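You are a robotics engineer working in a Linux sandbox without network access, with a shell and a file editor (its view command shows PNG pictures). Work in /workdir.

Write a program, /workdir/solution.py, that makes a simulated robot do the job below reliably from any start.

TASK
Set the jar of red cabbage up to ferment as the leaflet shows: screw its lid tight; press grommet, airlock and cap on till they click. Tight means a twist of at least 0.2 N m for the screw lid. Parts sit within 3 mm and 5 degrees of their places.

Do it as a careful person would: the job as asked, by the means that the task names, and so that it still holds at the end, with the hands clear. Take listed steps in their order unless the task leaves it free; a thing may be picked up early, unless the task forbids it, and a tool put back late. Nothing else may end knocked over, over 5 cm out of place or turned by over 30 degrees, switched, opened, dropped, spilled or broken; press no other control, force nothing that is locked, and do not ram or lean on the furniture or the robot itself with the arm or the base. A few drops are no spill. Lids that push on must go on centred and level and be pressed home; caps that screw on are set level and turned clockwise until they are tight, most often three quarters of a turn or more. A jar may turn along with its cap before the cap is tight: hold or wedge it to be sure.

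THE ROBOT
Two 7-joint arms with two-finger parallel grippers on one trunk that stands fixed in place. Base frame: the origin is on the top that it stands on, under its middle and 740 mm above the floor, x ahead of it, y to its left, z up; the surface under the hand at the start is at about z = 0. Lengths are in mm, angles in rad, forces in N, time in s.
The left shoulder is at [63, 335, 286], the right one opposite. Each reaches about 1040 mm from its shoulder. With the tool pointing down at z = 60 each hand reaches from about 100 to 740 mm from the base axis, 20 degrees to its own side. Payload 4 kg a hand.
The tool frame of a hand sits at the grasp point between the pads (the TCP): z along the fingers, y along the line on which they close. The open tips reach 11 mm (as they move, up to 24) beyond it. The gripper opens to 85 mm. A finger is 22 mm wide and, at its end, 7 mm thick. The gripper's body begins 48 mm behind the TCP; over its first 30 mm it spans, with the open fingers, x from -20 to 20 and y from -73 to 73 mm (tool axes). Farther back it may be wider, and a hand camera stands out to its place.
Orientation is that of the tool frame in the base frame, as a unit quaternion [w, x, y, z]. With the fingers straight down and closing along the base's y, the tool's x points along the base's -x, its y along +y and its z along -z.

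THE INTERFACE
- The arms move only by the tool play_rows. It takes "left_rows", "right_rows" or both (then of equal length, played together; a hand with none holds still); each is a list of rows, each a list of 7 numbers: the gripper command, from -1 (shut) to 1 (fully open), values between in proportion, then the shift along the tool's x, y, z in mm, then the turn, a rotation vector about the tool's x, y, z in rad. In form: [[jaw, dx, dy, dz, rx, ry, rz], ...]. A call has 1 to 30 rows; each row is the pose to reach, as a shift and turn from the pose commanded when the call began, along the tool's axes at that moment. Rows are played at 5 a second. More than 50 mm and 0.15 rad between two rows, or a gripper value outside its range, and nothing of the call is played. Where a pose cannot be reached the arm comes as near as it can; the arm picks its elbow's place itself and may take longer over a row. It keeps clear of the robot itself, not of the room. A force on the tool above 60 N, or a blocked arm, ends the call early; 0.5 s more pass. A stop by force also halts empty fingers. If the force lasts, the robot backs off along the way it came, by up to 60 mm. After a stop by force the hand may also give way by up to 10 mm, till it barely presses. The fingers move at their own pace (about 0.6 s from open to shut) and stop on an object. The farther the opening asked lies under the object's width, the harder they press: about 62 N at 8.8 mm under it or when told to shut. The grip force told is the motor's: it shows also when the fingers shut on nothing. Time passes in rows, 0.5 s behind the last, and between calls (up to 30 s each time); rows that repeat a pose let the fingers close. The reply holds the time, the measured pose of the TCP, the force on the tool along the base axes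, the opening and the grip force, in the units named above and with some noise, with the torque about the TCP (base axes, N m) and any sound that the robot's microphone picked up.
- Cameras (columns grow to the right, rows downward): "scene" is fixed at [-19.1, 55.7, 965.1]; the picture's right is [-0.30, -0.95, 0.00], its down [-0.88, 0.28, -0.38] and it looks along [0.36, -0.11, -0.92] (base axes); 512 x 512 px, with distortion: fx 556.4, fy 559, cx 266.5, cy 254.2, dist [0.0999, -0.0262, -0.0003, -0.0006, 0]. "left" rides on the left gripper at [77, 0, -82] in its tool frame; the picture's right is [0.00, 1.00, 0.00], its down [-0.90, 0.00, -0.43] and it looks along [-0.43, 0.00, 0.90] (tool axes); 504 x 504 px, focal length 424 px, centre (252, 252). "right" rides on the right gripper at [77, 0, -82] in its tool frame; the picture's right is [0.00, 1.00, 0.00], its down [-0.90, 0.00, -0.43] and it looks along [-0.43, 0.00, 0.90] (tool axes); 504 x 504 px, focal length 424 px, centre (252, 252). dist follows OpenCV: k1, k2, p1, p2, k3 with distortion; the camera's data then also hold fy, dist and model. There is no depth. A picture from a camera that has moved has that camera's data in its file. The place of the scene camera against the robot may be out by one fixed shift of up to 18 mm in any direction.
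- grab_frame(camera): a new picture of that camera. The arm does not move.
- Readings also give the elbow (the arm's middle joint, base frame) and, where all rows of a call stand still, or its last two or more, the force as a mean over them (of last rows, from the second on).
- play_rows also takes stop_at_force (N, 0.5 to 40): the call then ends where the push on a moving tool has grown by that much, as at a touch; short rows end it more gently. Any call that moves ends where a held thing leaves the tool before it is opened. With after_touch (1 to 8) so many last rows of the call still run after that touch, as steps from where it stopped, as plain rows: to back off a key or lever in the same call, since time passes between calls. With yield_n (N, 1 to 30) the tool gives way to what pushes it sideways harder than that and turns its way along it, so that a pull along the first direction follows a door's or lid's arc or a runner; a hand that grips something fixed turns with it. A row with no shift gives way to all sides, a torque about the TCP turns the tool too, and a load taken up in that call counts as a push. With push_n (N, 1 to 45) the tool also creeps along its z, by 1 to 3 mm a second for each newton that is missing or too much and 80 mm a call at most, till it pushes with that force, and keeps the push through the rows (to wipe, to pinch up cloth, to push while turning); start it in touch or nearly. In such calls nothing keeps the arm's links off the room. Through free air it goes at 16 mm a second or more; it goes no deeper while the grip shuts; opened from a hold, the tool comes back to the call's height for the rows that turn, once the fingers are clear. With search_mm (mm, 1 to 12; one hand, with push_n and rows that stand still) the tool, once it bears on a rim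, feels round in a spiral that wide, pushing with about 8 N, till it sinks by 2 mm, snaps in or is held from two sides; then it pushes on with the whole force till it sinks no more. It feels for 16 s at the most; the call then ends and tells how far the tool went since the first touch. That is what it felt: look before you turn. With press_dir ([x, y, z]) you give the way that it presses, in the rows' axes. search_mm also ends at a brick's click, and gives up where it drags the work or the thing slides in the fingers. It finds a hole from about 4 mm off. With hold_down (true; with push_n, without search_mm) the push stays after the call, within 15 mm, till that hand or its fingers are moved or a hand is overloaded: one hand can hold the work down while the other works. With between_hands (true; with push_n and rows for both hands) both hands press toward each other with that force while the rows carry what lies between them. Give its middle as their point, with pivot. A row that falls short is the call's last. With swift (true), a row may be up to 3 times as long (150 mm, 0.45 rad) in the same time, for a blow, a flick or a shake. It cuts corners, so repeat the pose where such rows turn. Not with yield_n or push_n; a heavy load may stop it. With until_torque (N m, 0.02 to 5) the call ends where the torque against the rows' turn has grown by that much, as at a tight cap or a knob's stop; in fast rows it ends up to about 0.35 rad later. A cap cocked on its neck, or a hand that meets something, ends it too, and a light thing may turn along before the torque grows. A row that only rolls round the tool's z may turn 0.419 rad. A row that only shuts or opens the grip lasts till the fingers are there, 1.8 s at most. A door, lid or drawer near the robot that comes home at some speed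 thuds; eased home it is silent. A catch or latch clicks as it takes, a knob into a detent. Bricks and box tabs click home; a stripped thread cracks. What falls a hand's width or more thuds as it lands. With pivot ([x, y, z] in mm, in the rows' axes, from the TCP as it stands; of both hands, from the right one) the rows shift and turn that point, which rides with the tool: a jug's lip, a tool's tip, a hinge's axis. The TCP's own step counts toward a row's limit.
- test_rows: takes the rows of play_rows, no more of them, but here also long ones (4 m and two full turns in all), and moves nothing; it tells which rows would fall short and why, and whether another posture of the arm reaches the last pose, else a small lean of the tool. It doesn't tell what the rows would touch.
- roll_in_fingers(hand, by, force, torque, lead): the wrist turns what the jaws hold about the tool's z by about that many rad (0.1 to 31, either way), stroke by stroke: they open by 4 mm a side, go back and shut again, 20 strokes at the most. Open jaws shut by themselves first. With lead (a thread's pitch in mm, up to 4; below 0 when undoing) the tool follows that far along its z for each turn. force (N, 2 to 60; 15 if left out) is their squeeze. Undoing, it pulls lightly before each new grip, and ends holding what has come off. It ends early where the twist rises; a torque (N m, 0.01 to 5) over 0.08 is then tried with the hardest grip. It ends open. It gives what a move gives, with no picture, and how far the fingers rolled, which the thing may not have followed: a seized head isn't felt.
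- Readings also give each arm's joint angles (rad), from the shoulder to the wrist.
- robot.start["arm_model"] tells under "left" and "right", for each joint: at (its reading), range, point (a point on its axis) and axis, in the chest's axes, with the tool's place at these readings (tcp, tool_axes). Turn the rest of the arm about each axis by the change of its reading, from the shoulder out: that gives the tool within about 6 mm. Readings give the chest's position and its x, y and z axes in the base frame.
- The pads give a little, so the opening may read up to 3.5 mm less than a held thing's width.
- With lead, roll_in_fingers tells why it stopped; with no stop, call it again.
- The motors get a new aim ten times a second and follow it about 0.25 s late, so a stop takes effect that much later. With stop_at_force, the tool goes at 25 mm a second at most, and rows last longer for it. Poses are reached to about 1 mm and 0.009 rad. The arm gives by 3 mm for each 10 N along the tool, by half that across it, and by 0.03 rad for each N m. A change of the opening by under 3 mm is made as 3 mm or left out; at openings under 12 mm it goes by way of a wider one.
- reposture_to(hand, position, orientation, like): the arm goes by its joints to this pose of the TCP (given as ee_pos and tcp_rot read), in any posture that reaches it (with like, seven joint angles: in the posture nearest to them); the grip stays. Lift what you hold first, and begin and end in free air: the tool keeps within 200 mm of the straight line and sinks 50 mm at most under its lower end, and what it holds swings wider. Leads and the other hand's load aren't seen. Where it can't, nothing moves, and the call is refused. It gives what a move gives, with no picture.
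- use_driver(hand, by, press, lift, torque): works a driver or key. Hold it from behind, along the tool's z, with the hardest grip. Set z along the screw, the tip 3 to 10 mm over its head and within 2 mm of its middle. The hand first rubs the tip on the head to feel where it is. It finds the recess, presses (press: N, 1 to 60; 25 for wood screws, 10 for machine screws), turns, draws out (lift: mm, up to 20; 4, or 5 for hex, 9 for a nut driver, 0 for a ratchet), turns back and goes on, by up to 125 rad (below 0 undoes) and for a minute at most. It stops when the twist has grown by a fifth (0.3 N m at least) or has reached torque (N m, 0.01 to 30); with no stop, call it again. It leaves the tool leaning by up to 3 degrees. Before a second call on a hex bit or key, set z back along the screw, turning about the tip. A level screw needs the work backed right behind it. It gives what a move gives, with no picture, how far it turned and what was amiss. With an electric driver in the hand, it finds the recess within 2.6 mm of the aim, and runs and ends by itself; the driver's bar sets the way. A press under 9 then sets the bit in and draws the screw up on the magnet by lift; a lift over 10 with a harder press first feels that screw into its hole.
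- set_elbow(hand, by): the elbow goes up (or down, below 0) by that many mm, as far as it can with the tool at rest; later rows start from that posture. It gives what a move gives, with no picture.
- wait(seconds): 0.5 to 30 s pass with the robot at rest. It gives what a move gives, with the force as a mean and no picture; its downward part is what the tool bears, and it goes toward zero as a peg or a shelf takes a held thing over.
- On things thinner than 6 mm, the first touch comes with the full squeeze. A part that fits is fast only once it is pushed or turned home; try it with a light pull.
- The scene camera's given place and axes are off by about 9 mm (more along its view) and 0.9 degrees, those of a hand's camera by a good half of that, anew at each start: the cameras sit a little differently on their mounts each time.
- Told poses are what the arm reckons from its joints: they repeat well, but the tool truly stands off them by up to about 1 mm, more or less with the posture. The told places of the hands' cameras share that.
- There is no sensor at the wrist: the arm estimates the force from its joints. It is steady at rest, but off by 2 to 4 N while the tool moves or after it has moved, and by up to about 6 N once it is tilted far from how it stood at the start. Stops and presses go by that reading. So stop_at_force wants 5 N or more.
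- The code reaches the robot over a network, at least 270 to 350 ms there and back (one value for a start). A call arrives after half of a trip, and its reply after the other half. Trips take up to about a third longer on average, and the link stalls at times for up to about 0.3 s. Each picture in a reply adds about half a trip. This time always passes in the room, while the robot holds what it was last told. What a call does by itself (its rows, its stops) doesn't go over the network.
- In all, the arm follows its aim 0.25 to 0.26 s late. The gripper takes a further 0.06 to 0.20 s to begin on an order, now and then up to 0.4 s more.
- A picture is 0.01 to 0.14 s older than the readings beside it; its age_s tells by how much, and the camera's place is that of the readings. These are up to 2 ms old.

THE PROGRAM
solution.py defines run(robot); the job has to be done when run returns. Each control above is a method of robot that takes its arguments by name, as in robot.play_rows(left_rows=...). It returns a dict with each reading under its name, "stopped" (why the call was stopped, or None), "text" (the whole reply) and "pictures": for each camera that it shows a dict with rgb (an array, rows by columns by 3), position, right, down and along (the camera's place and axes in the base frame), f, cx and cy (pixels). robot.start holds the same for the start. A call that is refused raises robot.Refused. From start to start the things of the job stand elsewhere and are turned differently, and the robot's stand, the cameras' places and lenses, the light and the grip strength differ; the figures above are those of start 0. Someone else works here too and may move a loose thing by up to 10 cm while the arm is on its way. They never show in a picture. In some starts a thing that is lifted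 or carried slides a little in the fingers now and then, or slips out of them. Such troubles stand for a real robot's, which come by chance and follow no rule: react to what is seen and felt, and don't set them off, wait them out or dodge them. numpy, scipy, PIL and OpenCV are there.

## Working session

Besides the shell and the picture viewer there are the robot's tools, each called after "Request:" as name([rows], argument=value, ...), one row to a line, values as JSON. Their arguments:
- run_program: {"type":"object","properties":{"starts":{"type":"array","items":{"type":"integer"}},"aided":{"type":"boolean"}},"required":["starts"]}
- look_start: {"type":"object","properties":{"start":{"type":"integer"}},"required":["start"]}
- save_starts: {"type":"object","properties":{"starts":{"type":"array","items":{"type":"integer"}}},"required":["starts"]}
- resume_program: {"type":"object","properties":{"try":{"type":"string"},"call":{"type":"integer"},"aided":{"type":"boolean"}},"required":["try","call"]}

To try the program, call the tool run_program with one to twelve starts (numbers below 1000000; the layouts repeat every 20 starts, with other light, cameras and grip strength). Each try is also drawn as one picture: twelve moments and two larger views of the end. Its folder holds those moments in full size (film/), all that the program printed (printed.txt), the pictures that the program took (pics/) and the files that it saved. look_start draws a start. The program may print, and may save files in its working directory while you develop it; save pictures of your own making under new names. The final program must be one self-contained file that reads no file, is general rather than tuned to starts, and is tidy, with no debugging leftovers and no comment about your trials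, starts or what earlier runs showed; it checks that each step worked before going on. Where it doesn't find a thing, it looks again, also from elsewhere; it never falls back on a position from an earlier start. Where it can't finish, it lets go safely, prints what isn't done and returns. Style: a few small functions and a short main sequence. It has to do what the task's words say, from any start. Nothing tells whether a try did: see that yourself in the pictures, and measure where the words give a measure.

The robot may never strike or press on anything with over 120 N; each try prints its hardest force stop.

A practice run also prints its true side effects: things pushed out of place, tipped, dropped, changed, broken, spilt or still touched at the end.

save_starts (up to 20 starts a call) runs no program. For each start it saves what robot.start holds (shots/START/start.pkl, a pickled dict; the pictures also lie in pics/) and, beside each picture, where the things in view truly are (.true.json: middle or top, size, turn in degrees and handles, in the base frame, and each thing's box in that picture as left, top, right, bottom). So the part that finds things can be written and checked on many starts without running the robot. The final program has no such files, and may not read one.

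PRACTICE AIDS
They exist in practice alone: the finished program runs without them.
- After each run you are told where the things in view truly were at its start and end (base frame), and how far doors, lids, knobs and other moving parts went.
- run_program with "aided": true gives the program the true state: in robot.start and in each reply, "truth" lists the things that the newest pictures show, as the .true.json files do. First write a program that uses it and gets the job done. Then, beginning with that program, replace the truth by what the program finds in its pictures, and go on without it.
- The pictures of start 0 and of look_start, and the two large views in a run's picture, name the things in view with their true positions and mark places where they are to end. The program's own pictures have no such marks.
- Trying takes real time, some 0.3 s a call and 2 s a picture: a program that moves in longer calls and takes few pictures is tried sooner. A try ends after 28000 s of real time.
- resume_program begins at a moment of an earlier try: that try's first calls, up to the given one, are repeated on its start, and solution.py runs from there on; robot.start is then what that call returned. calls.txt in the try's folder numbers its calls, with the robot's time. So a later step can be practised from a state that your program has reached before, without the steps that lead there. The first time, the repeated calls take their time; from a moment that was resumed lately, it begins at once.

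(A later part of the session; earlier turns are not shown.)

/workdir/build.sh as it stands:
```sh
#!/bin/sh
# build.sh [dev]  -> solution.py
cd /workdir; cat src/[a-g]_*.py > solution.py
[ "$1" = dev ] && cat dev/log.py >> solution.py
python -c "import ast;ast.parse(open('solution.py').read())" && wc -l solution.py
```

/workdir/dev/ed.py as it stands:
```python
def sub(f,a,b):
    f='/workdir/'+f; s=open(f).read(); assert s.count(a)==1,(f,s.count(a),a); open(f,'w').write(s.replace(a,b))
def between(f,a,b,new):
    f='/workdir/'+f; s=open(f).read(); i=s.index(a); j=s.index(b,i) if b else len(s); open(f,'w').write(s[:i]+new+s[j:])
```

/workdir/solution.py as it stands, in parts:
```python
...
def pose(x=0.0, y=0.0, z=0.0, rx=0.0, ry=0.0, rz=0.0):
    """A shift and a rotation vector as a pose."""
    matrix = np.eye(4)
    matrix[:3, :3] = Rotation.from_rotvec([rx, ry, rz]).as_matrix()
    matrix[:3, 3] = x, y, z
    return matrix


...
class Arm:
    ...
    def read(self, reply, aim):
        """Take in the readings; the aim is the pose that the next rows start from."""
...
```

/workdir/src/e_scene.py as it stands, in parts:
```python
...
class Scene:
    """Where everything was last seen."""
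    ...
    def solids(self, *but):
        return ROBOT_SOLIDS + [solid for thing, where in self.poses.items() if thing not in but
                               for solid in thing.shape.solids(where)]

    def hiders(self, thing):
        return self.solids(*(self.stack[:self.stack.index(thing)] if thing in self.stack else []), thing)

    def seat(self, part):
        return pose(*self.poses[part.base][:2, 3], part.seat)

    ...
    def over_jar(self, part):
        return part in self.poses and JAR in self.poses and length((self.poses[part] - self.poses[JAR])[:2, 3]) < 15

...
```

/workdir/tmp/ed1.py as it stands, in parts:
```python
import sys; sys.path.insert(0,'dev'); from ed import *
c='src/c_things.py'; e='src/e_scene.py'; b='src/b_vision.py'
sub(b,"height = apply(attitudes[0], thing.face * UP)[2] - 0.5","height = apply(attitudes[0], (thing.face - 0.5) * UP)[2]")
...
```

Request:
run_program(starts=[193,194,195,196], aided=true)

```text
start 193: the program ran to its end; ended at 1092 s after 339 calls; force stops 0; side effects: none; picture: runs/092_start193/film.png
truly, at the start (base frame, mm): jar of red cabbage middle [278.0, -98.0, 70.0], turned -90.0 degrees; press grid middle [291.0, -206.0, 16.0], turned -93.0 degrees; stoneware weight middle [127.0, -58.0, 13.0], turned 61.0 degrees; sealing ring middle [238.0, 49.0, 19.0], turned -88.0 degrees; float middle [216.0, 220.0, 17.0], turned -10.0 degrees; screw lid middle [329.0, -359.0, 22.0], turned -29.0 degrees; grommet middle [349.0, 26.0, 36.0], turned -88.0 degrees; airlock cup middle [369.0, 127.0, 18.0], turned 158.0 degrees; airlock cap middle [280.0, 273.0, 8.0], turned 170.0 degrees; leaflet middle [508.0, 38.0, 133.0], turned -88.0 degrees; drying rest middle [283.0, 51.0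, 17.0], turned -88.0 degrees; leaflet middle [721.0, 80.0, 133.0], turned 90.0 degrees
truly, at the end (base frame, mm): jar of red cabbage middle [278.0, -98.0, 70.0], turned -90.0 degrees; press grid middle [280.0, -97.0, 121.0], turned -93.0 degrees; stoneware weight middle [281.0, -97.0, 122.0], turned 61.0 degrees; sealing ring middle [238.0, 49.0, 19.0], turned -88.0 degrees; float middle [216.0, 220.0, 17.0], turned -10.0 degrees; screw lid middle [329.0, -359.0, 22.0], turned -29.0 degrees; grommet middle [349.0, 26.0, 36.0], turned -88.0 degrees; airlock cup middle [369.0, 127.0, 18.0], turned 158.0 degrees; airlock cap middle [280.0, 273.0, 8.0], turned 170.0 degrees; copper hopper middle [255.0, -590.0, 144.0], turned -90.0 degrees; coffee mill middle [255.0, -590.0, 103.0], turned -90.0 degrees; grounds drawer middle [237.0, -590.0, 44.0], turned -90.0 degrees; scrap tray middle [240.0, -755.0, 14.0], turned -90.0 degrees; new burr middle [220.0, -460.0, 41.0], turned -90.0 degrees
weight: it does not sit right
weight: the weight is not where it was
weight: not found: weight
weight: not found: weight
Not done: weight, sealing ring, screw lid, grommet, airlock cup, float, airlock cap

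start 194: the program ran to its end; ended at 375 s after 112 calls; force stops 0; side effects: none; picture: runs/092_start194/film.png
truly, at the start (base frame, mm): jar of red cabbage middle [340.0, -56.0, 70.0], turned -75.0 degrees; press grid middle [96.0, -217.0, 16.0], turned 29.0 degrees; stoneware weight middle [428.0, -205.0, 13.0], turned -98.0 degrees; sealing ring middle [222.0, 86.0, 19.0], turned -91.0 degrees; float middle [204.0, 287.0, 17.0], turned 165.0 degrees; screw lid middle [117.0, -102.0, 22.0], turned 103.0 degrees; grommet middle [331.0, 57.0, 36.0], turned -91.0 degrees; airlock cup middle [379.0, 196.0, 18.0], turned 45.0 degrees; airlock cap middle [112.0, 138.0, 8.0], turned 95.0 degrees; leaflet middle [529.0, 80.0, 133.0], turned -90.0 degrees; drying rest middle [267.0, 85.0, 17.0], turned -91.0 degrees; leaflet middle [721.0, 130.0, 133.0], turned 90.0 degrees
truly, at the end (base frame, mm): jar of red cabbage middle [340.0, -56.0, 70.0], turned -75.0 degrees; press grid middle [342.0, -54.0, 121.0], turned 32.0 degrees; stoneware weight middle [342.0, -54.0, 122.0], turned -94.0 degrees; sealing ring middle [222.0, 86.0, 19.0], turned -91.0 degrees; float middle [204.0, 287.0, 17.0], turned 165.0 degrees; screw lid middle [117.0, -102.0, 22.0], turned 103.0 degrees; grommet middle [331.0, 57.0, 36.0], turned -91.0 degrees; airlock cup middle [379.0, 196.0, 18.0], turned 45.0 degrees; airlock cap middle [112.0, 138.0, 8.0], turned 95.0 degrees; knurled nut middle [255.0, -540.0, 205.0], turned -90.0 degrees; copper hopper middle [255.0, -540.0, 144.0], turned -90.0 degrees; coffee mill middle [255.0, -540.0, 103.0], turned -90.0 degrees; grounds drawer middle [237.0, -540.0, 44.0], turned -90.0 degrees; scrap tray middle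 [240.0, -705.0, 14.0], turned -90.0 degrees

start 195: the program ran to its end; ended at 410 s after 116 calls; force stops 0; side effects: none; picture: runs/092_start195/film.png
truly, at the start (base frame, mm): jar of red cabbage middle [318.0, -42.0, 70.0], turned -92.0 degrees; press grid middle [363.0, -284.0, 16.0], turned -21.0 degrees; stoneware weight middle [176.0, -82.0, 13.0], turned 8.0 degrees; sealing ring middle [197.0, 103.0, 19.0], turned -77.0 degrees; float middle [227.0, 341.0, 17.0], turned -159.0 degrees; screw lid middle [197.0, -258.0, 22.0], turned 76.0 degrees; grommet middle [310.0, 101.0, 36.0], turned -77.0 degrees; airlock cup middle [266.0, 305.0, 18.0], turned -82.0 degrees; airlock cap middle [314.0, 226.0, 8.0], turned -90.0 degrees; leaflet middle [529.0, 80.0, 133.0], turned -90.0 degrees; drying rest middle [241.0, 113.0, 17.0], turned -77.0 degrees
truly, at the end (base frame, mm): jar of red cabbage middle [318.0, -42.0, 70.0], turned -92.0 degrees; press grid middle [320.0, -41.0, 121.0], turned -23.0 degrees; stoneware weight middle [320.0, -41.0, 122.0], turned 6.0 degrees; sealing ring middle [197.0, 103.0, 19.0], turned -77.0 degrees; float middle [227.0, 341.0, 17.0], turned -159.0 degrees; screw lid middle [197.0, -258.0, 22.0], turned 76.0 degrees; grommet middle [310.0, 101.0, 36.0], turned -77.0 degrees; airlock cup middle [266.0, 305.0, 18.0], turned -82.0 degrees; airlock cap middle [314.0, 226.0, 8.0], turned -90.0 degrees; knurled nut middle [255.0, -540.0, 205.0], turned -90.0 degrees; copper hopper middle [255.0, -540.0, 144.0], turned -90.0 degrees; coffee mill middle [255.0, -540.0, 103.0], turned -90.0 degrees; grounds drawer middle [237.0, -540.0, 44.0], turned -90.0 degrees; scrap tray middle [240.0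, -705.0, 14.0], turned -90.0 degrees
press grid: the press grid is not where it was

start 196: the program ran to its end; ended at 1221 s after 392 calls; force stops 0; side effects: none; picture: runs/092_start196/film.png
truly, at the start (base frame, mm): jar of red cabbage middle [302.0, -60.0, 70.0], turned -74.0 degrees; press grid middle [155.0, -31.0, 16.0], turned -132.0 degrees; stoneware weight middle [330.0, -241.0, 13.0], turned -6.0 degrees; sealing ring middle [260.0, 100.0, 19.0], turned -90.0 degrees; float middle [164.0, 260.0, 17.0], turned 156.0 degrees; screw lid middle [232.0, -277.0, 22.0], turned -178.0 degrees; grommet middle [370.0, 73.0, 36.0], turned -90.0 degrees; airlock cup middle [349.0, 287.0, 18.0], turned 77.0 degrees; airlock cap middle [315.0, 193.0, 8.0], turned 69.0 degrees; leaflet middle [519.0, 57.0, 133.0], turned -88.0 degrees; leaflet middle [721.0, 130.0, 133.0], turned 90.0 degrees; drying rest middle [305.0, 100.0, 17.0], turned -90.0 degrees
truly, at the end (base frame, mm): jar of red cabbage middle [302.0, -60.0, 70.0], turned -74.0 degrees; press grid middle [301.0, -57.0, 121.0], turned -142.0 degrees; stoneware weight middle [301.0, -57.0, 122.0], turned -15.0 degrees; sealing ring middle [260.0, 100.0, 19.0], turned -90.0 degrees; float middle [164.0, 260.0, 17.0], turned 156.0 degrees; screw lid middle [232.0, -277.0, 22.0], turned -178.0 degrees; grommet middle [370.0, 73.0, 36.0], turned -90.0 degrees; airlock cup middle [349.0, 287.0, 18.0], turned 77.0 degrees; airlock cap middle [315.0, 193.0, 8.0], turned 69.0 degrees; knurled nut middle [255.0, -540.0, 205.0], turned -90.0 degrees; copper hopper middle [255.0, -540.0, 144.0], turned -90.0 degrees; coffee mill middle [255.0, -540.0, 103.0], turned -90.0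 degrees; grounds drawer middle [237.0, -540.0, 44.0], turned -90.0 degrees; scrap tray middle [240.0, -705.0, 14.0], turned -90.0 degrees
weight: it does not sit right
weight: the weight is not where it was
weight: not found: weight
weight: not found: weight
Not done: weight, sealing ring, screw lid, grommet, airlock cup, float, airlock cap
```

```bash
cd /workdir && grep -a "fit pic.*weight\|!!" runs/092_start19[3456]/log.txt | cut -c1-190 | grep -a -v "err \[.*13.0\]" | head -40
python - <<'E'
exec(open('dev/ed.py').read())
sub('src/e_scene.py','''        return self.solids(*(self.stack[:self.stack.index(thing)] if thing in self.stack else []), thing)
''','''        """All that may hide a thing, which what it rests on does not."""
        under = self.stack[:self.stack.index(thing)] if thing in self.stack else self.stack * self.over_jar(thing)
        return self.solids(*under, thing)
''')
E
./build.sh dev && echo "_offset_once(weight=(2.4,2.0)); _only(2)" >> solution.py
```

```text
runs/092_start193/log.txt: 63   202 fit pic20 weight 0.54/54/59 moved [-0.1  0.2  0.8] tilt 0.0 err [ 1.  -0.3 -0.3] true [127.0, -58.0, 103.0] tilt 0
runs/092_start193/log.txt: 66   208 fit pic21 weight 0.55/55/56 moved [ 0.2 -0.2  0.3] tilt 0.0 err [ 0.6 -0.3  0.7] true [251.0, -51.0, 228.0] tilt 0
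runs/092_start193/log.txt: 68   210 fit pic22 weight 0.53/52/54 moved [-0.2  0.2 -0.2] tilt 0.0 err [0.2 0.1 0.7] true [280.0, -97.0, 165.0] tilt 0
runs/092_start193/log.txt: 76   226 fit pic23 weight 0.59/59/60 moved [2.9 1.3 0.1] tilt 0.0 err [ 0.  -0.2 -0.4] true [281.0, -97.0, 122.0] tilt 0
runs/092_start193/log.txt:108   339 fit pic36 weight 0.61/60/61 moved [2.4 1.1 0.1] tilt 0.0 err [-0.3 -0.7 -0.4] true [281.0, -97.0, 122.0] tilt 0
runs/092_start193/log.txt:108   339 !! inspect it does not sit right
runs/092_start193/log.txt:113   361 fit pic37 weight 0.00 moved [0. 0. 0.] tilt 0.0 err [-0.3 -0.7 -0.4] true [281.0, -97.0, 122.0] tilt 0
runs/092_start193/log.txt:113   361 !! take the weight is not where it was
runs/092_start194/log.txt: 64   218 fit pic20 weight 0.59/59/62 moved [ 0.6  0.  -0.3] tilt 0.0 err [-0.4 -0.6 -0. ] true [428.0, -205.0, 102.0] tilt 0
runs/092_start194/log.txt: 67   223 fit pic21 weight 0.56/56/62 moved [ 0.1  0.1 -0.3] tilt 0.0 err [-0.5  0.1 -0.8] true [392.0, -42.0, 229.0] tilt 0
runs/092_start194/log.txt: 69   226 fit pic22 weight 0.53/52/61 moved [-0.2 -0.   0.6] tilt 0.0 err [-0.1 -0.6  0.1] true [341.0, -53.0, 167.0] tilt 0
runs/092_start194/log.txt: 77   248 fit pic23 weight 0.63/63/65 moved [ 1.9  1.9 -0.7] tilt 0.0 err [-0.3  0.1 -1.2] true [342.0, -54.0, 122.0] tilt 0
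runs/092_start194/log.txt:109   362 fit pic36 weight 0.66/65/66 moved [ 1.4  1.1 -0.3] tilt 0.0 err [-0.3  0.1 -0.8] true [342.0, -54.0, 122.0] tilt 0
runs/092_start195/log.txt: 36   154 !! take the press grid is not where it was
runs/092_start195/log.txt:100   368 fit pic34 weight 0.54/53/59 moved [0.4 0.1 0.6] tilt 0.9 err [-0.6  0.3  0.1] true [176.0, -82.0, 103.0] tilt 0
runs/092_start195/log.txt:103   373 fit pic35 weight 0.54/54/60 moved [ 0.4  0.  -1.1] tilt 0.4 err [-0.6  0.  -1.2] true [371.0, -28.0, 228.0] tilt 0
runs/092_start195/log.txt:105   376 fit pic36 weight 0.52/52/61 moved [-0.2 -0.1  0.9] tilt 0.4 err [-0.5 -0.7  0.2] true [320.0, -40.0, 167.0] tilt 0
runs/092_start195/log.txt:113   397 fit pic37 weight 0.62/62/66 moved [ 1.8  1.2 -0.8] tilt 0.0 err [-0.2 -0.3 -1.3] true [320.0, -41.0, 122.0] tilt 0
runs/092_start196/log.txt: 65   216 fit pic20 weight 0.55/55/61 moved [-0.7 -0.4  0.7] tilt 0.0 err [0.4 0.3 1.2] true [330.0, -241.0, 102.0] tilt 0
runs/092_start196/log.txt: 68   222 fit pic21 weight 0.53/53/59 moved [ 0.3  0.1 -1.1] tilt 0.0 err [ 0.9  0.9 -0.5] true [350.0, -32.0, 228.0] tilt 0
runs/092_start196/log.txt: 70   224 fit pic22 weight 0.61/49/61 moved [-0.6 -0.3  1. ] tilt 2.1 err [0.7 0.7 0.3] true [304.0, -58.0, 167.0] tilt 0
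runs/092_start196/log.txt:127   335 fit pic23 weight 0.58/57/62 moved [-1.6  3.6 -0.7] tilt 0.0 err [-0.1  1.4 -1.2] true [301.0, -57.0, 122.0] tilt 0
runs/092_start196/log.txt:159   453 fit pic36 weight 0.59/59/60 moved [ 0.2  3.4 -0.5] tilt 0.0 err [ 1.6  1.7 -1. ] true [301.0, -57.0, 122.0] tilt 0
runs/092_start196/log.txt:159   453 !! inspect it does not sit right
runs/092_start196/log.txt:164   473 fit pic37 weight 0.00 moved [0. 0. 0.] tilt 0.0 err [ 1.6  1.7 -1. ] true [301.0, -57.0, 122.0] tilt 0
runs/092_start196/log.txt:164   473 !! take the weight is not where it was
1533 solution.py
```

Request:
run_program(starts=[193,196,197,198], aided=true)

```text
start 193: the program ran to its end; ended at 80 s after 28 calls; force stops 0; side effects: none; picture: runs/093_start193/film.png
truly, at the start (base frame, mm): jar of red cabbage middle [278.0, -98.0, 70.0], turned -90.0 degrees; press grid middle [291.0, -206.0, 16.0], turned -93.0 degrees; stoneware weight middle [127.0, -58.0, 13.0], turned 61.0 degrees; sealing ring middle [238.0, 49.0, 19.0], turned -88.0 degrees; float middle [216.0, 220.0, 17.0], turned -10.0 degrees; screw lid middle [329.0, -359.0, 22.0], turned -29.0 degrees; grommet middle [349.0, 26.0, 36.0], turned -88.0 degrees; airlock cup middle [369.0, 127.0, 18.0], turned 158.0 degrees; airlock cap middle [280.0, 273.0, 8.0], turned 170.0 degrees; leaflet middle [508.0, 38.0, 133.0], turned -88.0 degrees; drying rest middle [283.0, 51.0, 17.0], turned -88.0 degrees; leaflet middle [721.0, 80.0, 133.0], turned 90.0 degrees
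truly, at the end (base frame, mm): jar of red cabbage middle [278.0, -98.0, 70.0], turned -90.0 degrees; press grid middle [291.0, -206.0, 16.0], turned -93.0 degrees; stoneware weight middle [127.0, -58.0, 13.0], turned 61.0 degrees; sealing ring middle [238.0, 49.0, 19.0], turned -88.0 degrees; float middle [216.0, 220.0, 17.0], turned -10.0 degrees; screw lid middle [329.0, -359.0, 22.0], turned -29.0 degrees; grommet middle [349.0, 26.0, 36.0], turned -88.0 degrees; airlock cup middle [369.0, 127.0, 18.0], turned 158.0 degrees; airlock cap middle [280.0, 273.0, 8.0], turned 170.0 degrees; leaflet middle [508.0, 38.0, 133.0], turned -88.0 degrees; drying rest middle [283.0, 51.0, 17.0], turned -88.0 degrees
s)
    ~~~~~~~~~~~~^^^^^^^^^^^^
  File "solution.py", line 774, in true_up
    step, _ = align([(thing.shape, where, view.tool, view, self.hiders(thing)) for view in views if view.arm is arm
                                                           ~~~~~~~~~~~^^^^^^^
  File "solution.py", line 686, in hiders
    under = self.stack[:self.stack.index(thing)] if thing in self.stack else self.stack * self.over_jar(thing)
                                                                             ~~~~~~~~~~~^~~~~~~~~~~~~~~~~~~~~~
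TypeError: can't multiply sequence by non-int of type 'numpy.bool'

start 196: the program ran to its end; ended at 84 s after 30 calls; force stops 0; side effects: none; picture: runs/093_start196/film.png
truly, at the start (base frame, mm): jar of red cabbage middle [302.0, -60.0, 70.0], turned -74.0 degrees; press grid middle [155.0, -31.0, 16.0], turned -132.0 degrees; stoneware weight middle [330.0, -241.0, 13.0], turned -6.0 degrees; sealing ring middle [260.0, 100.0, 19.0], turned -90.0 degrees; float middle [164.0, 260.0, 17.0], turned 156.0 degrees; screw lid middle [232.0, -277.0, 22.0], turned -178.0 degrees; grommet middle [370.0, 73.0, 36.0], turned -90.0 degrees; airlock cup middle [349.0, 287.0, 18.0], turned 77.0 degrees; airlock cap middle [315.0, 193.0, 8.0], turned 69.0 degrees; leaflet middle [519.0, 57.0, 133.0], turned -88.0 degrees; leaflet middle [721.0, 130.0, 133.0], turned 90.0 degrees; drying rest middle [305.0, 100.0, 17.0], turned -90.0 degrees
truly, at the end (base frame, mm): jar of red cabbage middle [302.0, -60.0, 70.0], turned -74.0 degrees; press grid middle [155.0, -31.0, 16.0], turned -132.0 degrees; stoneware weight middle [330.0, -241.0, 13.0], turned -6.0 degrees; sealing ring middle [260.0, 100.0, 19.0], turned -90.0 degrees; float middle [164.0, 260.0, 17.0], turned 156.0 degrees; screw lid middle [232.0, -277.0, 22.0], turned -178.0 degrees; grommet middle [370.0, 73.0, 36.0], turned -90.0 degrees; airlock cup middle [349.0, 287.0, 18.0], turned 77.0 degrees; airlock cap middle [315.0, 193.0, 8.0], turned 69.0 degrees; leaflet middle [519.0, 57.0, 133.0], turned -88.0 degrees; drying rest middle [305.0, 100.0, 17.0], turned -90.0 degrees; new burr middle [220.0, -410.0, 41.0], turned -90.0 degrees
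s)
    ~~~~~~~~~~~~^^^^^^^^^^^^
  File "solution.py", line 774, in true_up
    step, _ = align([(thing.shape, where, view.tool, view, self.hiders(thing)) for view in views if view.arm is arm
                                                           ~~~~~~~~~~~^^^^^^^
  File "solution.py", line 686, in hiders
    under = self.stack[:self.stack.index(thing)] if thing in self.stack else self.stack * self.over_jar(thing)
                                                                             ~~~~~~~~~~~^~~~~~~~~~~~~~~~~~~~~~
TypeError: can't multiply sequence by non-int of type 'numpy.bool'

start 197: the program ran to its end; ended at 83 s after 29 calls; force stops 0; side effects: none; picture: runs/093_start197/film.png
truly, at the start (base frame, mm): jar of red cabbage middle [309.0, -63.0, 70.0], turned -100.0 degrees; press grid middle [376.0, -354.0, 16.0], turned -65.0 degrees; stoneware weight middle [318.0, -266.0, 13.0], turned -82.0 degrees; sealing ring middle [242.0, 122.0, 19.0], turned -115.0 degrees; float middle [162.0, 248.0, 17.0], turned -125.0 degrees; screw lid middle [152.0, -191.0, 22.0], turned 99.0 degrees; grommet middle [330.0, 50.0, 36.0], turned -115.0 degrees; airlock cup middle [174.0, -38.0, 18.0], turned -147.0 degrees; airlock cap middle [321.0, 258.0, 8.0], turned -10.0 degrees; leaflet middle [525.0, 68.0, 133.0], turned -89.0 degrees; drying rest middle [283.0, 102.0, 17.0], turned -115.0 degrees; leaflet middle [721.0, 130.0, 133.0], turned 90.0 degrees; orange t-shirt middle [757.0, -269.0, 36.0], its own corners (two of the hem, then the upper outer ends) [[836.0, -264.0, 5.0], [764.0, -272.0, 5.0], [708.0, -171.0, 5.0], [812.0, -346.0, 5.0]], the middle of its top edge [673.0, -246.0, 9.0], 20% lying open; new burr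 middle [220.0, -410.0, 41.0], turned -90.0 degrees; enamel basin middle [760.0, -260.0, 40.0], turned 90.0 degrees
truly, at the end (base frame, mm): jar of red cabbage middle [309.0, -63.0, 70.0], turned -100.0 degrees; press grid middle [376.0, -354.0, 16.0], turned -65.0 degrees; stoneware weight middle [318.0, -266.0, 13.0], turned -82.0 degrees; sealing ring middle [242.0, 122.0, 19.0], turned -115.0 degrees; float middle [162.0, 248.0, 17.0], turned -125.0 degrees; screw lid middle [152.0, -191.0, 22.0], turned 99.0 degrees; grommet middle [330.0, 50.0, 36.0], turned -115.0 degrees; airlock cup middle [174.0, -38.0, 18.0], turned -147.0 degrees; airlock cap middle [321.0, 258.0, 8.0], turned -10.0 degrees; leaflet middle [525.0, 68.0, 133.0], turned -89.0 degrees; drying rest middle [283.0, 102.0, 17.0], turned -115.0 degrees; new burr middle [220.0, -410.0, 41.0], turned -90.0 degrees
s)
    ~~~~~~~~~~~~^^^^^^^^^^^^
  File "solution.py", line 774, in true_up
    step, _ = align([(thing.shape, where, view.tool, view, self.hiders(thing)) for view in views if view.arm is arm
                                                           ~~~~~~~~~~~^^^^^^^
  File "solution.py", line 686, in hiders
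    under = self.stack[:self.stack.index(thing)] if thing in self.stack else self.stack * self.over_jar(thing)
                                                                             ~~~~~~~~~~~^~~~~~~~~~~~~~~~~~~~~~
TypeError: can't multiply sequence by non-int of type 'numpy.bool'

start 198: the program ran to its end; ended at 78 s after 28 calls; force stops 0; side effects: none; picture: runs/093_start198/film.png
truly, at the start (base frame, mm): jar of red cabbage middle [285.0, -115.0, 70.0], turned -90.0 degrees; press grid middle [319.0, -265.0, 16.0], turned -62.0 degrees; stoneware weight middle [95.0, -184.0, 13.0], turned 174.0 degrees; sealing ring middle [174.0, 75.0, 19.0], turned -111.0 degrees; float middle [216.0, 189.0, 17.0], turned 47.0 degrees; screw lid middle [206.0, -262.0, 22.0], turned -153.0 degrees; grommet middle [267.0, 10.0, 36.0], turned -111.0 degrees; airlock cup middle [247.0, 183.0, 18.0], turned -73.0 degrees; airlock cap middle [329.0, 118.0, 8.0], turned -32.0 degrees; leaflet middle [479.0, 30.0, 133.0], turned -90.0 degrees; drying rest middle [216.0, 59.0, 17.0], turned -111.0 degrees; leaflet middle [671.0, 80.0, 133.0], turned 90.0 degrees; orange t-shirt middle [707.0, -319.0, 36.0], its own corners (two of the hem, then the upper outer ends) [[786.0, -315.0, 5.0], [714.0, -323.0, 5.0], [658.0, -221.0, 5.0], [762.0, -396.0, 5.0]], the middle of its top edge [623.0, -296.0, 9.0], 20% lying open
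truly, at the end (base frame, mm): jar of red cabbage middle [285.0, -115.0, 70.0], turned -90.0 degrees; press grid middle [319.0, -265.0, 16.0], turned -62.0 degrees; stoneware weight middle [95.0, -184.0, 13.0], turned 174.0 degrees; sealing ring middle [174.0, 75.0, 19.0], turned -111.0 degrees; float middle [216.0, 189.0, 17.0], turned 47.0 degrees; screw lid middle [206.0, -262.0, 22.0], turned -153.0 degrees; grommet middle [267.0, 10.0, 36.0], turned -111.0 degrees; airlock cup middle [247.0, 183.0, 18.0], turned -73.0 degrees; airlock cap middle [329.0, 118.0, 8.0], turned -32.0 degrees; leaflet middle [479.0, 30.0, 133.0], turned -90.0 degrees; drying rest middle [216.0, 59.0, 17.0], turned -111.0 degrees
s)
    ~~~~~~~~~~~~^^^^^^^^^^^^
  File "solution.py", line 774, in true_up
    step, _ = align([(thing.shape, where, view.tool, view, self.hiders(thing)) for view in views if view.arm is arm
                                                           ~~~~~~~~~~~^^^^^^^
  File "solution.py", line 686, in hiders
    under = self.stack[:self.stack.index(thing)] if thing in self.stack else self.stack * self.over_jar(thing)
                                                                             ~~~~~~~~~~~^~~~~~~~~~~~~~~~~~~~~~
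TypeError: can't multiply sequence by non-int of type 'numpy.bool'
```

```bash
cd /workdir && grep -n -A4 "def hiders" src/e_scene.py && tail -3 solution.py && ls runs | tail -6
```

```text
89:    def hiders(self, thing):
90-        """All that may hide a thing, which what it rests on does not."""
91-        under = self.stack[:self.stack.index(thing)] if thing in self.stack else self.stack * self.over_jar(thing)
92-        return self.solids(*under, thing)
93-
        so(scene, arm, part); offs.pop(part.name.split()[-1], None)
    globals()['aimed'] = g; globals()['set_on'] = s
_offset_once(weight=(2.4,2.0)); _only(2)
092_start195
092_start196
093_start193
093_start196
093_start197
093_start198
```

```bash
cd /workdir && python - <<'E'
exec(open('dev/ed.py').read())
between('src/e_scene.py','    def hiders(self, thing):','    def seat(self, part):','''    def hiders(self, thing):
        """All that may hide a thing; what it rests on does not."""
        if thing in self.stack:
            return self.solids(*self.stack[:self.stack.index(thing) + 1])
        return self.solids(thing, *(self.stack if self.over_jar(thing) else ()))

''')
E
sed -n 84,102p src/e_scene.py; cat dev/ed.py
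./build.sh && python - <<'E'
import solution as S, numpy as np
s=S.Scene.__new__(S.Scene); s.stack=[S.JAR,S.GRID]
s.poses={S.JAR:S.pose(300,0,0),S.GRID:S.pose(300,0,105),S.WEIGHT:S.pose(302,1,109),S.LID:S.pose(100,-200,0),S.LEAFLET:S.pose(450,0,0)}
for t in (S.JAR,S.GRID,S.WEIGHT,S.LID,S.LEAFLET,S.CAP): print(t.name,len(s.hiders(t)))
E
```

```text
    def solids(self, *but):
        return ROBOT_SOLIDS + [solid for thing, where in self.poses.items() if thing not in but
                               for solid in thing.shape.solids(where)]

    def hiders(self, thing):
        """All that may hide a thing; what it rests on does not."""
        if thing in self.stack:
            return self.solids(*self.stack[:self.stack.index(thing) + 1])
        return self.solids(thing, *(self.stack if self.over_jar(thing) else ()))

    def seat(self, part):
        return pose(*self.poses[part.base][:2, 3], part.seat)

    def top(self):
        return max(thing.seat + top_of(thing) for thing in self.stack)

    def over_jar(self, part):
        return part in self.poses and JAR in self.poses and length((self.poses[part] - self.poses[JAR])[:2, 3]) < 15
def sub(f,a,b):
    f='/workdir/'+f; s=open(f).read(); assert s.count(a)==1,(f,s.count(a),a); open(f,'w').write(s.replace(a,b))
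def between(f,a,b,new):
    f='/workdir/'+f; s=open(f).read(); i=s.index(a); j=s.index(b,i) if b else len(s); open(f,'w').write(s[:i]+new+s[j:])
1360 solution.py
jar 14
press grid 12
weight 10
screw lid 15
leaflet 14
airlock cap 17
```

```bash
cd /workdir && ./build.sh dev && echo "_offset_once(weight=(2.4,2.0)); _only(2)" >> solution.py
```

```text
1534 solution.py
```

Request:
run_program(starts=[193,196,197,198], aided=true)

```text
start 193: the program ran to its end; ended at 732 s after 227 calls; force stops 0; side effects: none; picture: runs/094_start193/film.png
truly, at the start (base frame, mm): jar of red cabbage middle [278.0, -98.0, 70.0], turned -90.0 degrees; press grid middle [291.0, -206.0, 16.0], turned -93.0 degrees; stoneware weight middle [127.0, -58.0, 13.0], turned 61.0 degrees; sealing ring middle [238.0, 49.0, 19.0], turned -88.0 degrees; float middle [216.0, 220.0, 17.0], turned -10.0 degrees; screw lid middle [329.0, -359.0, 22.0], turned -29.0 degrees; grommet middle [349.0, 26.0, 36.0], turned -88.0 degrees; airlock cup middle [369.0, 127.0, 18.0], turned 158.0 degrees; airlock cap middle [280.0, 273.0, 8.0], turned 170.0 degrees; leaflet middle [508.0, 38.0, 133.0], turned -88.0 degrees; drying rest middle [283.0, 51.0, 17.0], turned -88.0 degrees; leaflet middle [721.0, 80.0, 133.0], turned 90.0 degrees
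truly, at the end (base frame, mm): jar of red cabbage middle [278.0, -98.0, 70.0], turned -90.0 degrees; press grid middle [280.0, -97.0, 121.0], turned -95.0 degrees; stoneware weight middle [280.0, -96.0, 122.0], turned 61.0 degrees; sealing ring middle [238.0, 49.0, 19.0], turned -88.0 degrees; float middle [216.0, 220.0, 17.0], turned -10.0 degrees; screw lid middle [329.0, -359.0, 22.0], turned -29.0 degrees; grommet middle [349.0, 26.0, 36.0], turned -88.0 degrees; airlock cup middle [369.0, 127.0, 18.0], turned 158.0 degrees; airlock cap middle [280.0, 273.0, 8.0], turned 170.0 degrees; copper hopper middle [255.0, -590.0, 144.0], turned -90.0 degrees; coffee mill middle [255.0, -590.0, 103.0], turned -90.0 degrees; grounds drawer middle [237.0, -590.0, 44.0], turned -90.0 degrees; scrap tray middle [240.0, -755.0, 14.0], turned -90.0 degrees; new burr middle [220.0, -460.0, 41.0], turned -90.0 degrees
weight: it does not sit right
weight: the fingers met something on the way down
weight: the fingers met something on the way down
weight: the fingers met something on the way down
weight: the fingers met something on the way down
weight: the fingers met something on the way down
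weight: the fingers met something on the way down
weight: the fingers met something on the way down
weight: the fingers met something on the way down
weight: the fingers met something on the way down
weight: the fingers met something on the way down
weight: the fingers met something on the way down
Not done: weight, sealing ring, screw lid, grommet, airlock cup, float, airlock cap

start 196: the program ran to its end; ended at 1011 s after 337 calls; force stops 0; side effects: none; picture: runs/094_start196/film.png
truly, at the start (base frame, mm): jar of red cabbage middle [302.0, -60.0, 70.0], turned -74.0 degrees; press grid middle [155.0, -31.0, 16.0], turned -132.0 degrees; stoneware weight middle [330.0, -241.0, 13.0], turned -6.0 degrees; sealing ring middle [260.0, 100.0, 19.0], turned -90.0 degrees; float middle [164.0, 260.0, 17.0], turned 156.0 degrees; screw lid middle [232.0, -277.0, 22.0], turned -178.0 degrees; grommet middle [370.0, 73.0, 36.0], turned -90.0 degrees; airlock cup middle [349.0, 287.0, 18.0], turned 77.0 degrees; airlock cap middle [315.0, 193.0, 8.0], turned 69.0 degrees; leaflet middle [519.0, 57.0, 133.0], turned -88.0 degrees; leaflet middle [721.0, 130.0, 133.0], turned 90.0 degrees; drying rest middle [305.0, 100.0, 17.0], turned -90.0 degrees
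truly, at the end (base frame, mm): jar of red cabbage middle [302.0, -60.0, 70.0], turned -74.0 degrees; press grid middle [304.0, -59.0, 121.0], turned -140.0 degrees; stoneware weight middle [304.0, -58.0, 122.0], turned -14.0 degrees; sealing ring middle [260.0, 100.0, 19.0], turned -90.0 degrees; float middle [164.0, 260.0, 17.0], turned 156.0 degrees; screw lid middle [232.0, -277.0, 22.0], turned -178.0 degrees; grommet middle [370.0, 73.0, 36.0], turned -90.0 degrees; airlock cup middle [349.0, 287.0, 18.0], turned 77.0 degrees; airlock cap middle [315.0, 193.0, 8.0], turned 69.0 degrees; knurled nut middle [255.0, -540.0, 205.0], turned -90.0 degrees; copper hopper middle [255.0, -540.0, 144.0], turned -90.0 degrees; coffee mill middle [255.0, -540.0, 103.0], turned -90.0 degrees; grounds drawer middle [237.0, -540.0, 44.0], turned -90.0 degrees; scrap tray middle [240.0, -705.0, 14.0], turned -90.0 degrees
press grid: the press grid is not where it was
weight: it stuck 29 mm too high
weight: it does not sit right
weight: the fingers met something on the way down
weight: the fingers met something on the way down
weight: the fingers met something on the way down
weight: the fingers met something on the way down
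weight: the fingers met something on the way down
weight: the fingers met something on the way down
weight: the fingers met something on the way down
weight: the fingers met something on the way down
weight: the fingers met something on the way down
weight: the fingers met something on the way down
Not done: weight, sealing ring, screw lid, grommet, airlock cup, float, airlock cap

start 197: the program ran to its end; ended at 375 s after 112 calls; force stops 0; side effects: none; picture: runs/094_start197/film.png
truly, at the start (base frame, mm): jar of red cabbage middle [309.0, -63.0, 70.0], turned -100.0 degrees; press grid middle [376.0, -354.0, 16.0], turned -65.0 degrees; stoneware weight middle [318.0, -266.0, 13.0], turned -82.0 degrees; sealing ring middle [242.0, 122.0, 19.0], turned -115.0 degrees; float middle [162.0, 248.0, 17.0], turned -125.0 degrees; screw lid middle [152.0, -191.0, 22.0], turned 99.0 degrees; grommet middle [330.0, 50.0, 36.0], turned -115.0 degrees; airlock cup middle [174.0, -38.0, 18.0], turned -147.0 degrees; airlock cap middle [321.0, 258.0, 8.0], turned -10.0 degrees; leaflet middle [525.0, 68.0, 133.0], turned -89.0 degrees; drying rest middle [283.0, 102.0, 17.0], turned -115.0 degrees; leaflet middle [721.0, 130.0, 133.0], turned 90.0 degrees; orange t-shirt middle [757.0, -269.0, 36.0], its own corners (two of the hem, then the upper outer ends) [[836.0, -264.0, 5.0], [764.0, -272.0, 5.0], [708.0, -171.0, 5.0], [812.0, -346.0, 5.0]], the middle of its top edge [673.0, -246.0, 9.0], 20% lying open; new burr middle [220.0, -410.0, 41.0], turned -90.0 degrees; enamel basin middle [760.0, -260.0, 40.0], turned 90.0 degrees
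truly, at the end (base frame, mm): jar of red cabbage middle [309.0, -63.0, 70.0], turned -100.0 degrees; press grid middle [311.0, -62.0, 121.0], turned -69.0 degrees; stoneware weight middle [311.0, -61.0, 122.0], turned -84.0 degrees; sealing ring middle [242.0, 122.0, 19.0], turned -115.0 degrees; float middle [162.0, 248.0, 17.0], turned -125.0 degrees; screw lid middle [152.0, -191.0, 22.0], turned 99.0 degrees; grommet middle [330.0, 50.0, 36.0], turned -115.0 degrees; airlock cup middle [174.0, -38.0, 18.0], turned -147.0 degrees; airlock cap middle [321.0, 258.0, 8.0], turned -10.0 degrees; knurled nut middle [255.0, -540.0, 205.0], turned -90.0 degrees; copper hopper middle [255.0, -540.0, 144.0], turned -90.0 degrees; coffee mill middle [255.0, -540.0, 103.0], turned -90.0 degrees; grounds drawer middle [237.0, -540.0, 44.0], turned -90.0 degrees; scrap tray middle [240.0, -705.0, 14.0], turned -90.0 degrees

start 198: the program ran to its end; ended at 365 s after 111 calls; force stops 0; side effects: none; picture: runs/094_start198/film.png
truly, at the start (base frame, mm): jar of red cabbage middle [285.0, -115.0, 70.0], turned -90.0 degrees; press grid middle [319.0, -265.0, 16.0], turned -62.0 degrees; stoneware weight middle [95.0, -184.0, 13.0], turned 174.0 degrees; sealing ring middle [174.0, 75.0, 19.0], turned -111.0 degrees; float middle [216.0, 189.0, 17.0], turned 47.0 degrees; screw lid middle [206.0, -262.0, 22.0], turned -153.0 degrees; grommet middle [267.0, 10.0, 36.0], turned -111.0 degrees; airlock cup middle [247.0, 183.0, 18.0], turned -73.0 degrees; airlock cap middle [329.0, 118.0, 8.0], turned -32.0 degrees; leaflet middle [479.0, 30.0, 133.0], turned -90.0 degrees; drying rest middle [216.0, 59.0, 17.0], turned -111.0 degrees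; leaflet middle [671.0, 80.0, 133.0], turned 90.0 degrees; orange t-shirt middle [707.0, -319.0, 36.0], its own corners (two of the hem, then the upper outer ends) [[786.0, -315.0, 5.0], [714.0, -323.0, 5.0], [658.0, -221.0, 5.0], [762.0, -396.0, 5.0]], the middle of its top edge [623.0, -296.0, 9.0], 20% lying open
truly, at the end (base frame, mm): jar of red cabbage middle [285.0, -115.0, 70.0], turned -90.0 degrees; press grid middle [287.0, -113.0, 121.0], turned -64.0 degrees; stoneware weight middle [287.0, -112.0, 122.0], turned 174.0 degrees; sealing ring middle [174.0, 75.0, 19.0], turned -111.0 degrees; float middle [216.0, 189.0, 17.0], turned 47.0 degrees; screw lid middle [206.0, -262.0, 22.0], turned -153.0 degrees; grommet middle [267.0, 10.0, 36.0], turned -111.0 degrees; airlock cup middle [247.0, 183.0, 18.0], turned -73.0 degrees; airlock cap middle [329.0, 118.0, 8.0], turned -32.0 degrees; knurled nut middle [205.0, -590.0, 205.0], turned -90.0 degrees; copper hopper middle [205.0, -590.0, 144.0], turned -90.0 degrees; coffee mill middle [205.0, -590.0, 103.0], turned -90.0 degrees; grounds drawer middle [187.0, -590.0, 44.0], turned -90.0 degrees; scrap tray middle [190.0, -755.0, 14.0], turned -90.0 degrees; new burr middle [170.0, -460.0, 41.0], turned -90.0 degrees
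```

```bash
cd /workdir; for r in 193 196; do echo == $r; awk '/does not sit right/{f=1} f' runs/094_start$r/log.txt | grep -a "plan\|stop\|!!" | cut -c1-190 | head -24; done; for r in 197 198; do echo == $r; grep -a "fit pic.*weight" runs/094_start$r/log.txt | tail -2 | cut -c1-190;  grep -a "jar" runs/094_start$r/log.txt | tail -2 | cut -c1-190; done
```

```text
== 193
108   338 !! inspect it does not sit right
109   342 plan left lean 0.00 open 38 handicap 0.0 tool z [  0.  -0. -10.]
112   361    . play l [280.5 -97.2 237.7] F [-1.3 -0.6  0.6] Tz -0.06 w 37.6 g0 q [ 0.  -2.4] stop  
114   365    . play l [280. -97. 177.] F [-1.7 -0.1  0.4] Tz -0.06 w 37.6 g0 q [ 0.  -2.4] stop  
117   370    . play l [280.8 -96.6 156.6] F [-2.3 -0.4  0.7] Tz -0.05 w 37.6 g0 q [ 0.  -2.4] stop  the force on the tool changed by as 
118   371    . play l [280.8 -96.8 156.6] F [-1.6 -0.6  0.4] Tz 0.0 w 37.6 g0 q [ 0.  -2.4] stop  the force on the tool changed by as 
118   371 !! take the fingers met something on the way down
119   374 plan left lean 0.00 open 38 handicap 0.0 tool z [ -0.   0. -10.]
122   392    . play l [281.  -96.5 237.6] F [-1.6 -0.9  0.5] Tz -0.14 w 37.6 g0 q [-0.   0.7] stop  
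124   396    . play l [281.5 -97.1 177.6] F [-1.4  0.1 -0.6] Tz -0.05 w 37.6 g0 q [-0.   0.7] stop  
127   401    . play l [280.8 -96.6 156.7] F [-2.2  0.  -0.1] Tz -0.15 w 37.6 g0 q [-0.   0.7] stop  the force on the tool changed by as 
128   403    . play l [280.9 -97.1 156.7] F [-2.2  0.   0.2] Tz -0.03 w 37.6 g0 q [-0.   0.7] stop  the force on the tool changed by as 
128   403 !! take the fingers met something on the way down
129   405 plan right lean 0.00 open 38 handicap 0.0 tool z [  0.  -0. -10.]
133   428    . play r [280.9 -97.3 237.3] F [ 0.1 -0.2  0.2] Tz 0.03 w 37.6 g0 q [-0.1  0.2] stop  
135   432    . play r [280.9 -96.8 177.8] F [0.3 0.1 0.8] Tz 0.11 w 37.6 g0 q [-0.   0.2] stop  
138   437    . play r [280.5 -97.2 156.3] F [-1.3  0.8  0.5] Tz 0.15 w 37.6 g0 q [-0.   0.2] stop  the force on the tool changed by as 
139   438    . play r [280.6 -97.2 156.4] F [-1.6  0.5  0.5] Tz 0.08 w 37.6 g0 q [-0.   0.2] stop  the force on the tool changed by as 
139   438 !! take the fingers met something on the way down
140   441 plan right lean 0.00 open 38 handicap 0.0 tool z [ -0.   0. -10.]
143   459    . play r [280.7 -97.  237.7] F [0.5 0.9 0.1] Tz 0.01 w 37.6 g0 q [-0.  -2.6] stop  
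145   463    . play r [281.1 -97.7 177.1] F [ 0.4 -1.1  0.5] Tz 0.0 w 37.6 g0 q [-0.  -2.6] stop  
148   467    . play r [280.3 -98.  156.9] F [-0.3 -0.3  1.9] Tz -0.21 w 37.6 g0 q [-0.  -2.6] stop  the force on the tool changed by as 
149   469    . play r [280.5 -97.8 156.9] F [0.3 0.1 2.2] Tz -0.09 w 37.6 g0 q [-0.  -2.6] stop  the force on the tool changed by as 
== 196
227   638 !! inspect it does not sit right
228   641 plan left lean 0.00 open 38 handicap 0.0 tool z [  0.  -0. -10.]
231   658    . play l [304.9 -57.  236.5] F [-0.6  0.   0.8] Tz -0.08 w 38.2 g0 q [ 0.  -1.5] stop  
233   662    . play l [303.5 -57.5 176.3] F [-0.9  1.1 -0.1] Tz 0.03 w 38.2 g0 q [ 0.  -1.5] stop  
236   667    . play l [303.9 -58.  157.1] F [-3.1  0.6  2.1] Tz -0.08 w 38.2 g1 q [ 0.  -1.5] stop  the force on the tool changed by as 
237   668    . play l [304.  -58.3 157.1] F [-1.9  0.4  2. ] Tz -0.04 w 38.2 g0 q [ 0.  -1.5] stop  the force on the tool changed by as 
237   668 !! take the fingers met something on the way down
238   671 plan right lean 0.00 open 38 handicap 0.0 tool z [  0.  -0. -10.]
242   694    . play r [304.2 -57.6 236.4] F [ 0.4 -0.4  0.6] Tz 0.15 w 38.2 g0 q [-0.1  0.5] stop  
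244   698    . play r [304.1 -57.7 176.2] F [ 0.1 -0.7 -0.9] Tz 0.28 w 38.2 g0 q [-0.   0.5] stop  
247   702    . play r [303.9 -57.6 156.9] F [-0.3 -0.2  1.1] Tz 0.39 w 38.2 g0 q [-0.   0.5] stop  the force on the tool changed by as 
248   704    . play r [303.9 -57.6 156.9] F [-0.2 -0.4  1. ] Tz 0.34 w 38.2 g0 q [-0.   0.5] stop  the force on the tool changed by as 
248   704 !! take the fingers met something on the way down
249   707 plan left lean 0.00 open 38 handicap 0.0 tool z [ -0.   0. -10.]
253   730    . play l [304.2 -57.5 236.4] F [-1.   1.9  1.4] Tz 0.07 w 38.2 g0 q [-0.   1.6] stop  
255   734    . play l [304.1 -56.9 176.5] F [-1.7  1.1  0.3] Tz -0.02 w 38.2 g0 q [-0.   1.6] stop  
258   739    . play l [304.5 -57.3 156.9] F [-1.   0.9  3.2] Tz 0.04 w 38.2 g0 q [-0.   1.6] stop  the force on the tool changed by as 
259   740    . play l [304.6 -57.5 156.9] F [-1.2  1.5  1.9] Tz 0.01 w 38.2 g0 q [-0.   1.6] stop  the force on the tool changed by as 
259   740 !! take the fingers met something on the way down
260   743 plan right lean 0.00 open 38 handicap 0.0 tool z [ -0.   0. -10.]
264   767    . play r [304.3 -57.7 236.3] F [ 1.1 -0.3 -0.2] Tz 0.32 w 38.2 g0 q [-0.  -2.4] stop  
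266   772    . play r [303.6 -57.2 176.4] F [-0.1 -1.   0.1] Tz 0.21 w 38.2 g0 q [-0.  -2.4] stop  
269   776    . play r [304.9 -56.7 162.1] F [-0.7 -0.1  1. ] Tz 0.18 w 38.2 g0 q [-0.  -2.4] stop  the force on the tool changed by as 
270   777    . play r [305.  -56.8 162.2] F [-1.1 -0.7  0.8] Tz 0.12 w 38.2 g0 q [-0.  -2.4] stop  the force on the tool changed by as 
== 197
 77   245 fit pic23 weight 0.58/58/58 moved [1.9 2.2 0.1] tilt 0.0 err [ 0.1 -0.1 -0.4] true [311.0, -61.0, 122.0] tilt 0
109   362 fit pic36 weight 0.58/57/58 moved [1.8 0.8 0.4] tilt 0.0 err [ 0.5 -0.3 -0.1] true [311.0, -61.0, 122.0] tilt 0
105   325 search jar (array([309.7, -62.2,  70. ]), 0)  33
105   325    TRUE jar [309.0, -63.0, 70.0] tilt 0
== 198
 76   237 fit pic23 weight 0.60/59/60 moved [2.8 1.5 0.2] tilt 0.0 err [ 0.2 -0.  -0.3] true [287.0, -112.0, 122.0] tilt 0
108   352 fit pic36 weight 0.58/57/58 moved [2.  1.3 0.3] tilt 0.0 err [-0.  -0.2 -0.2] true [287.0, -112.0, 122.0] tilt 0
104   315 search jar (array([ 285. , -113.5,   70. ]), 0)  36
104   315    TRUE jar [285.0, -115.0, 70.0] tilt 0
```

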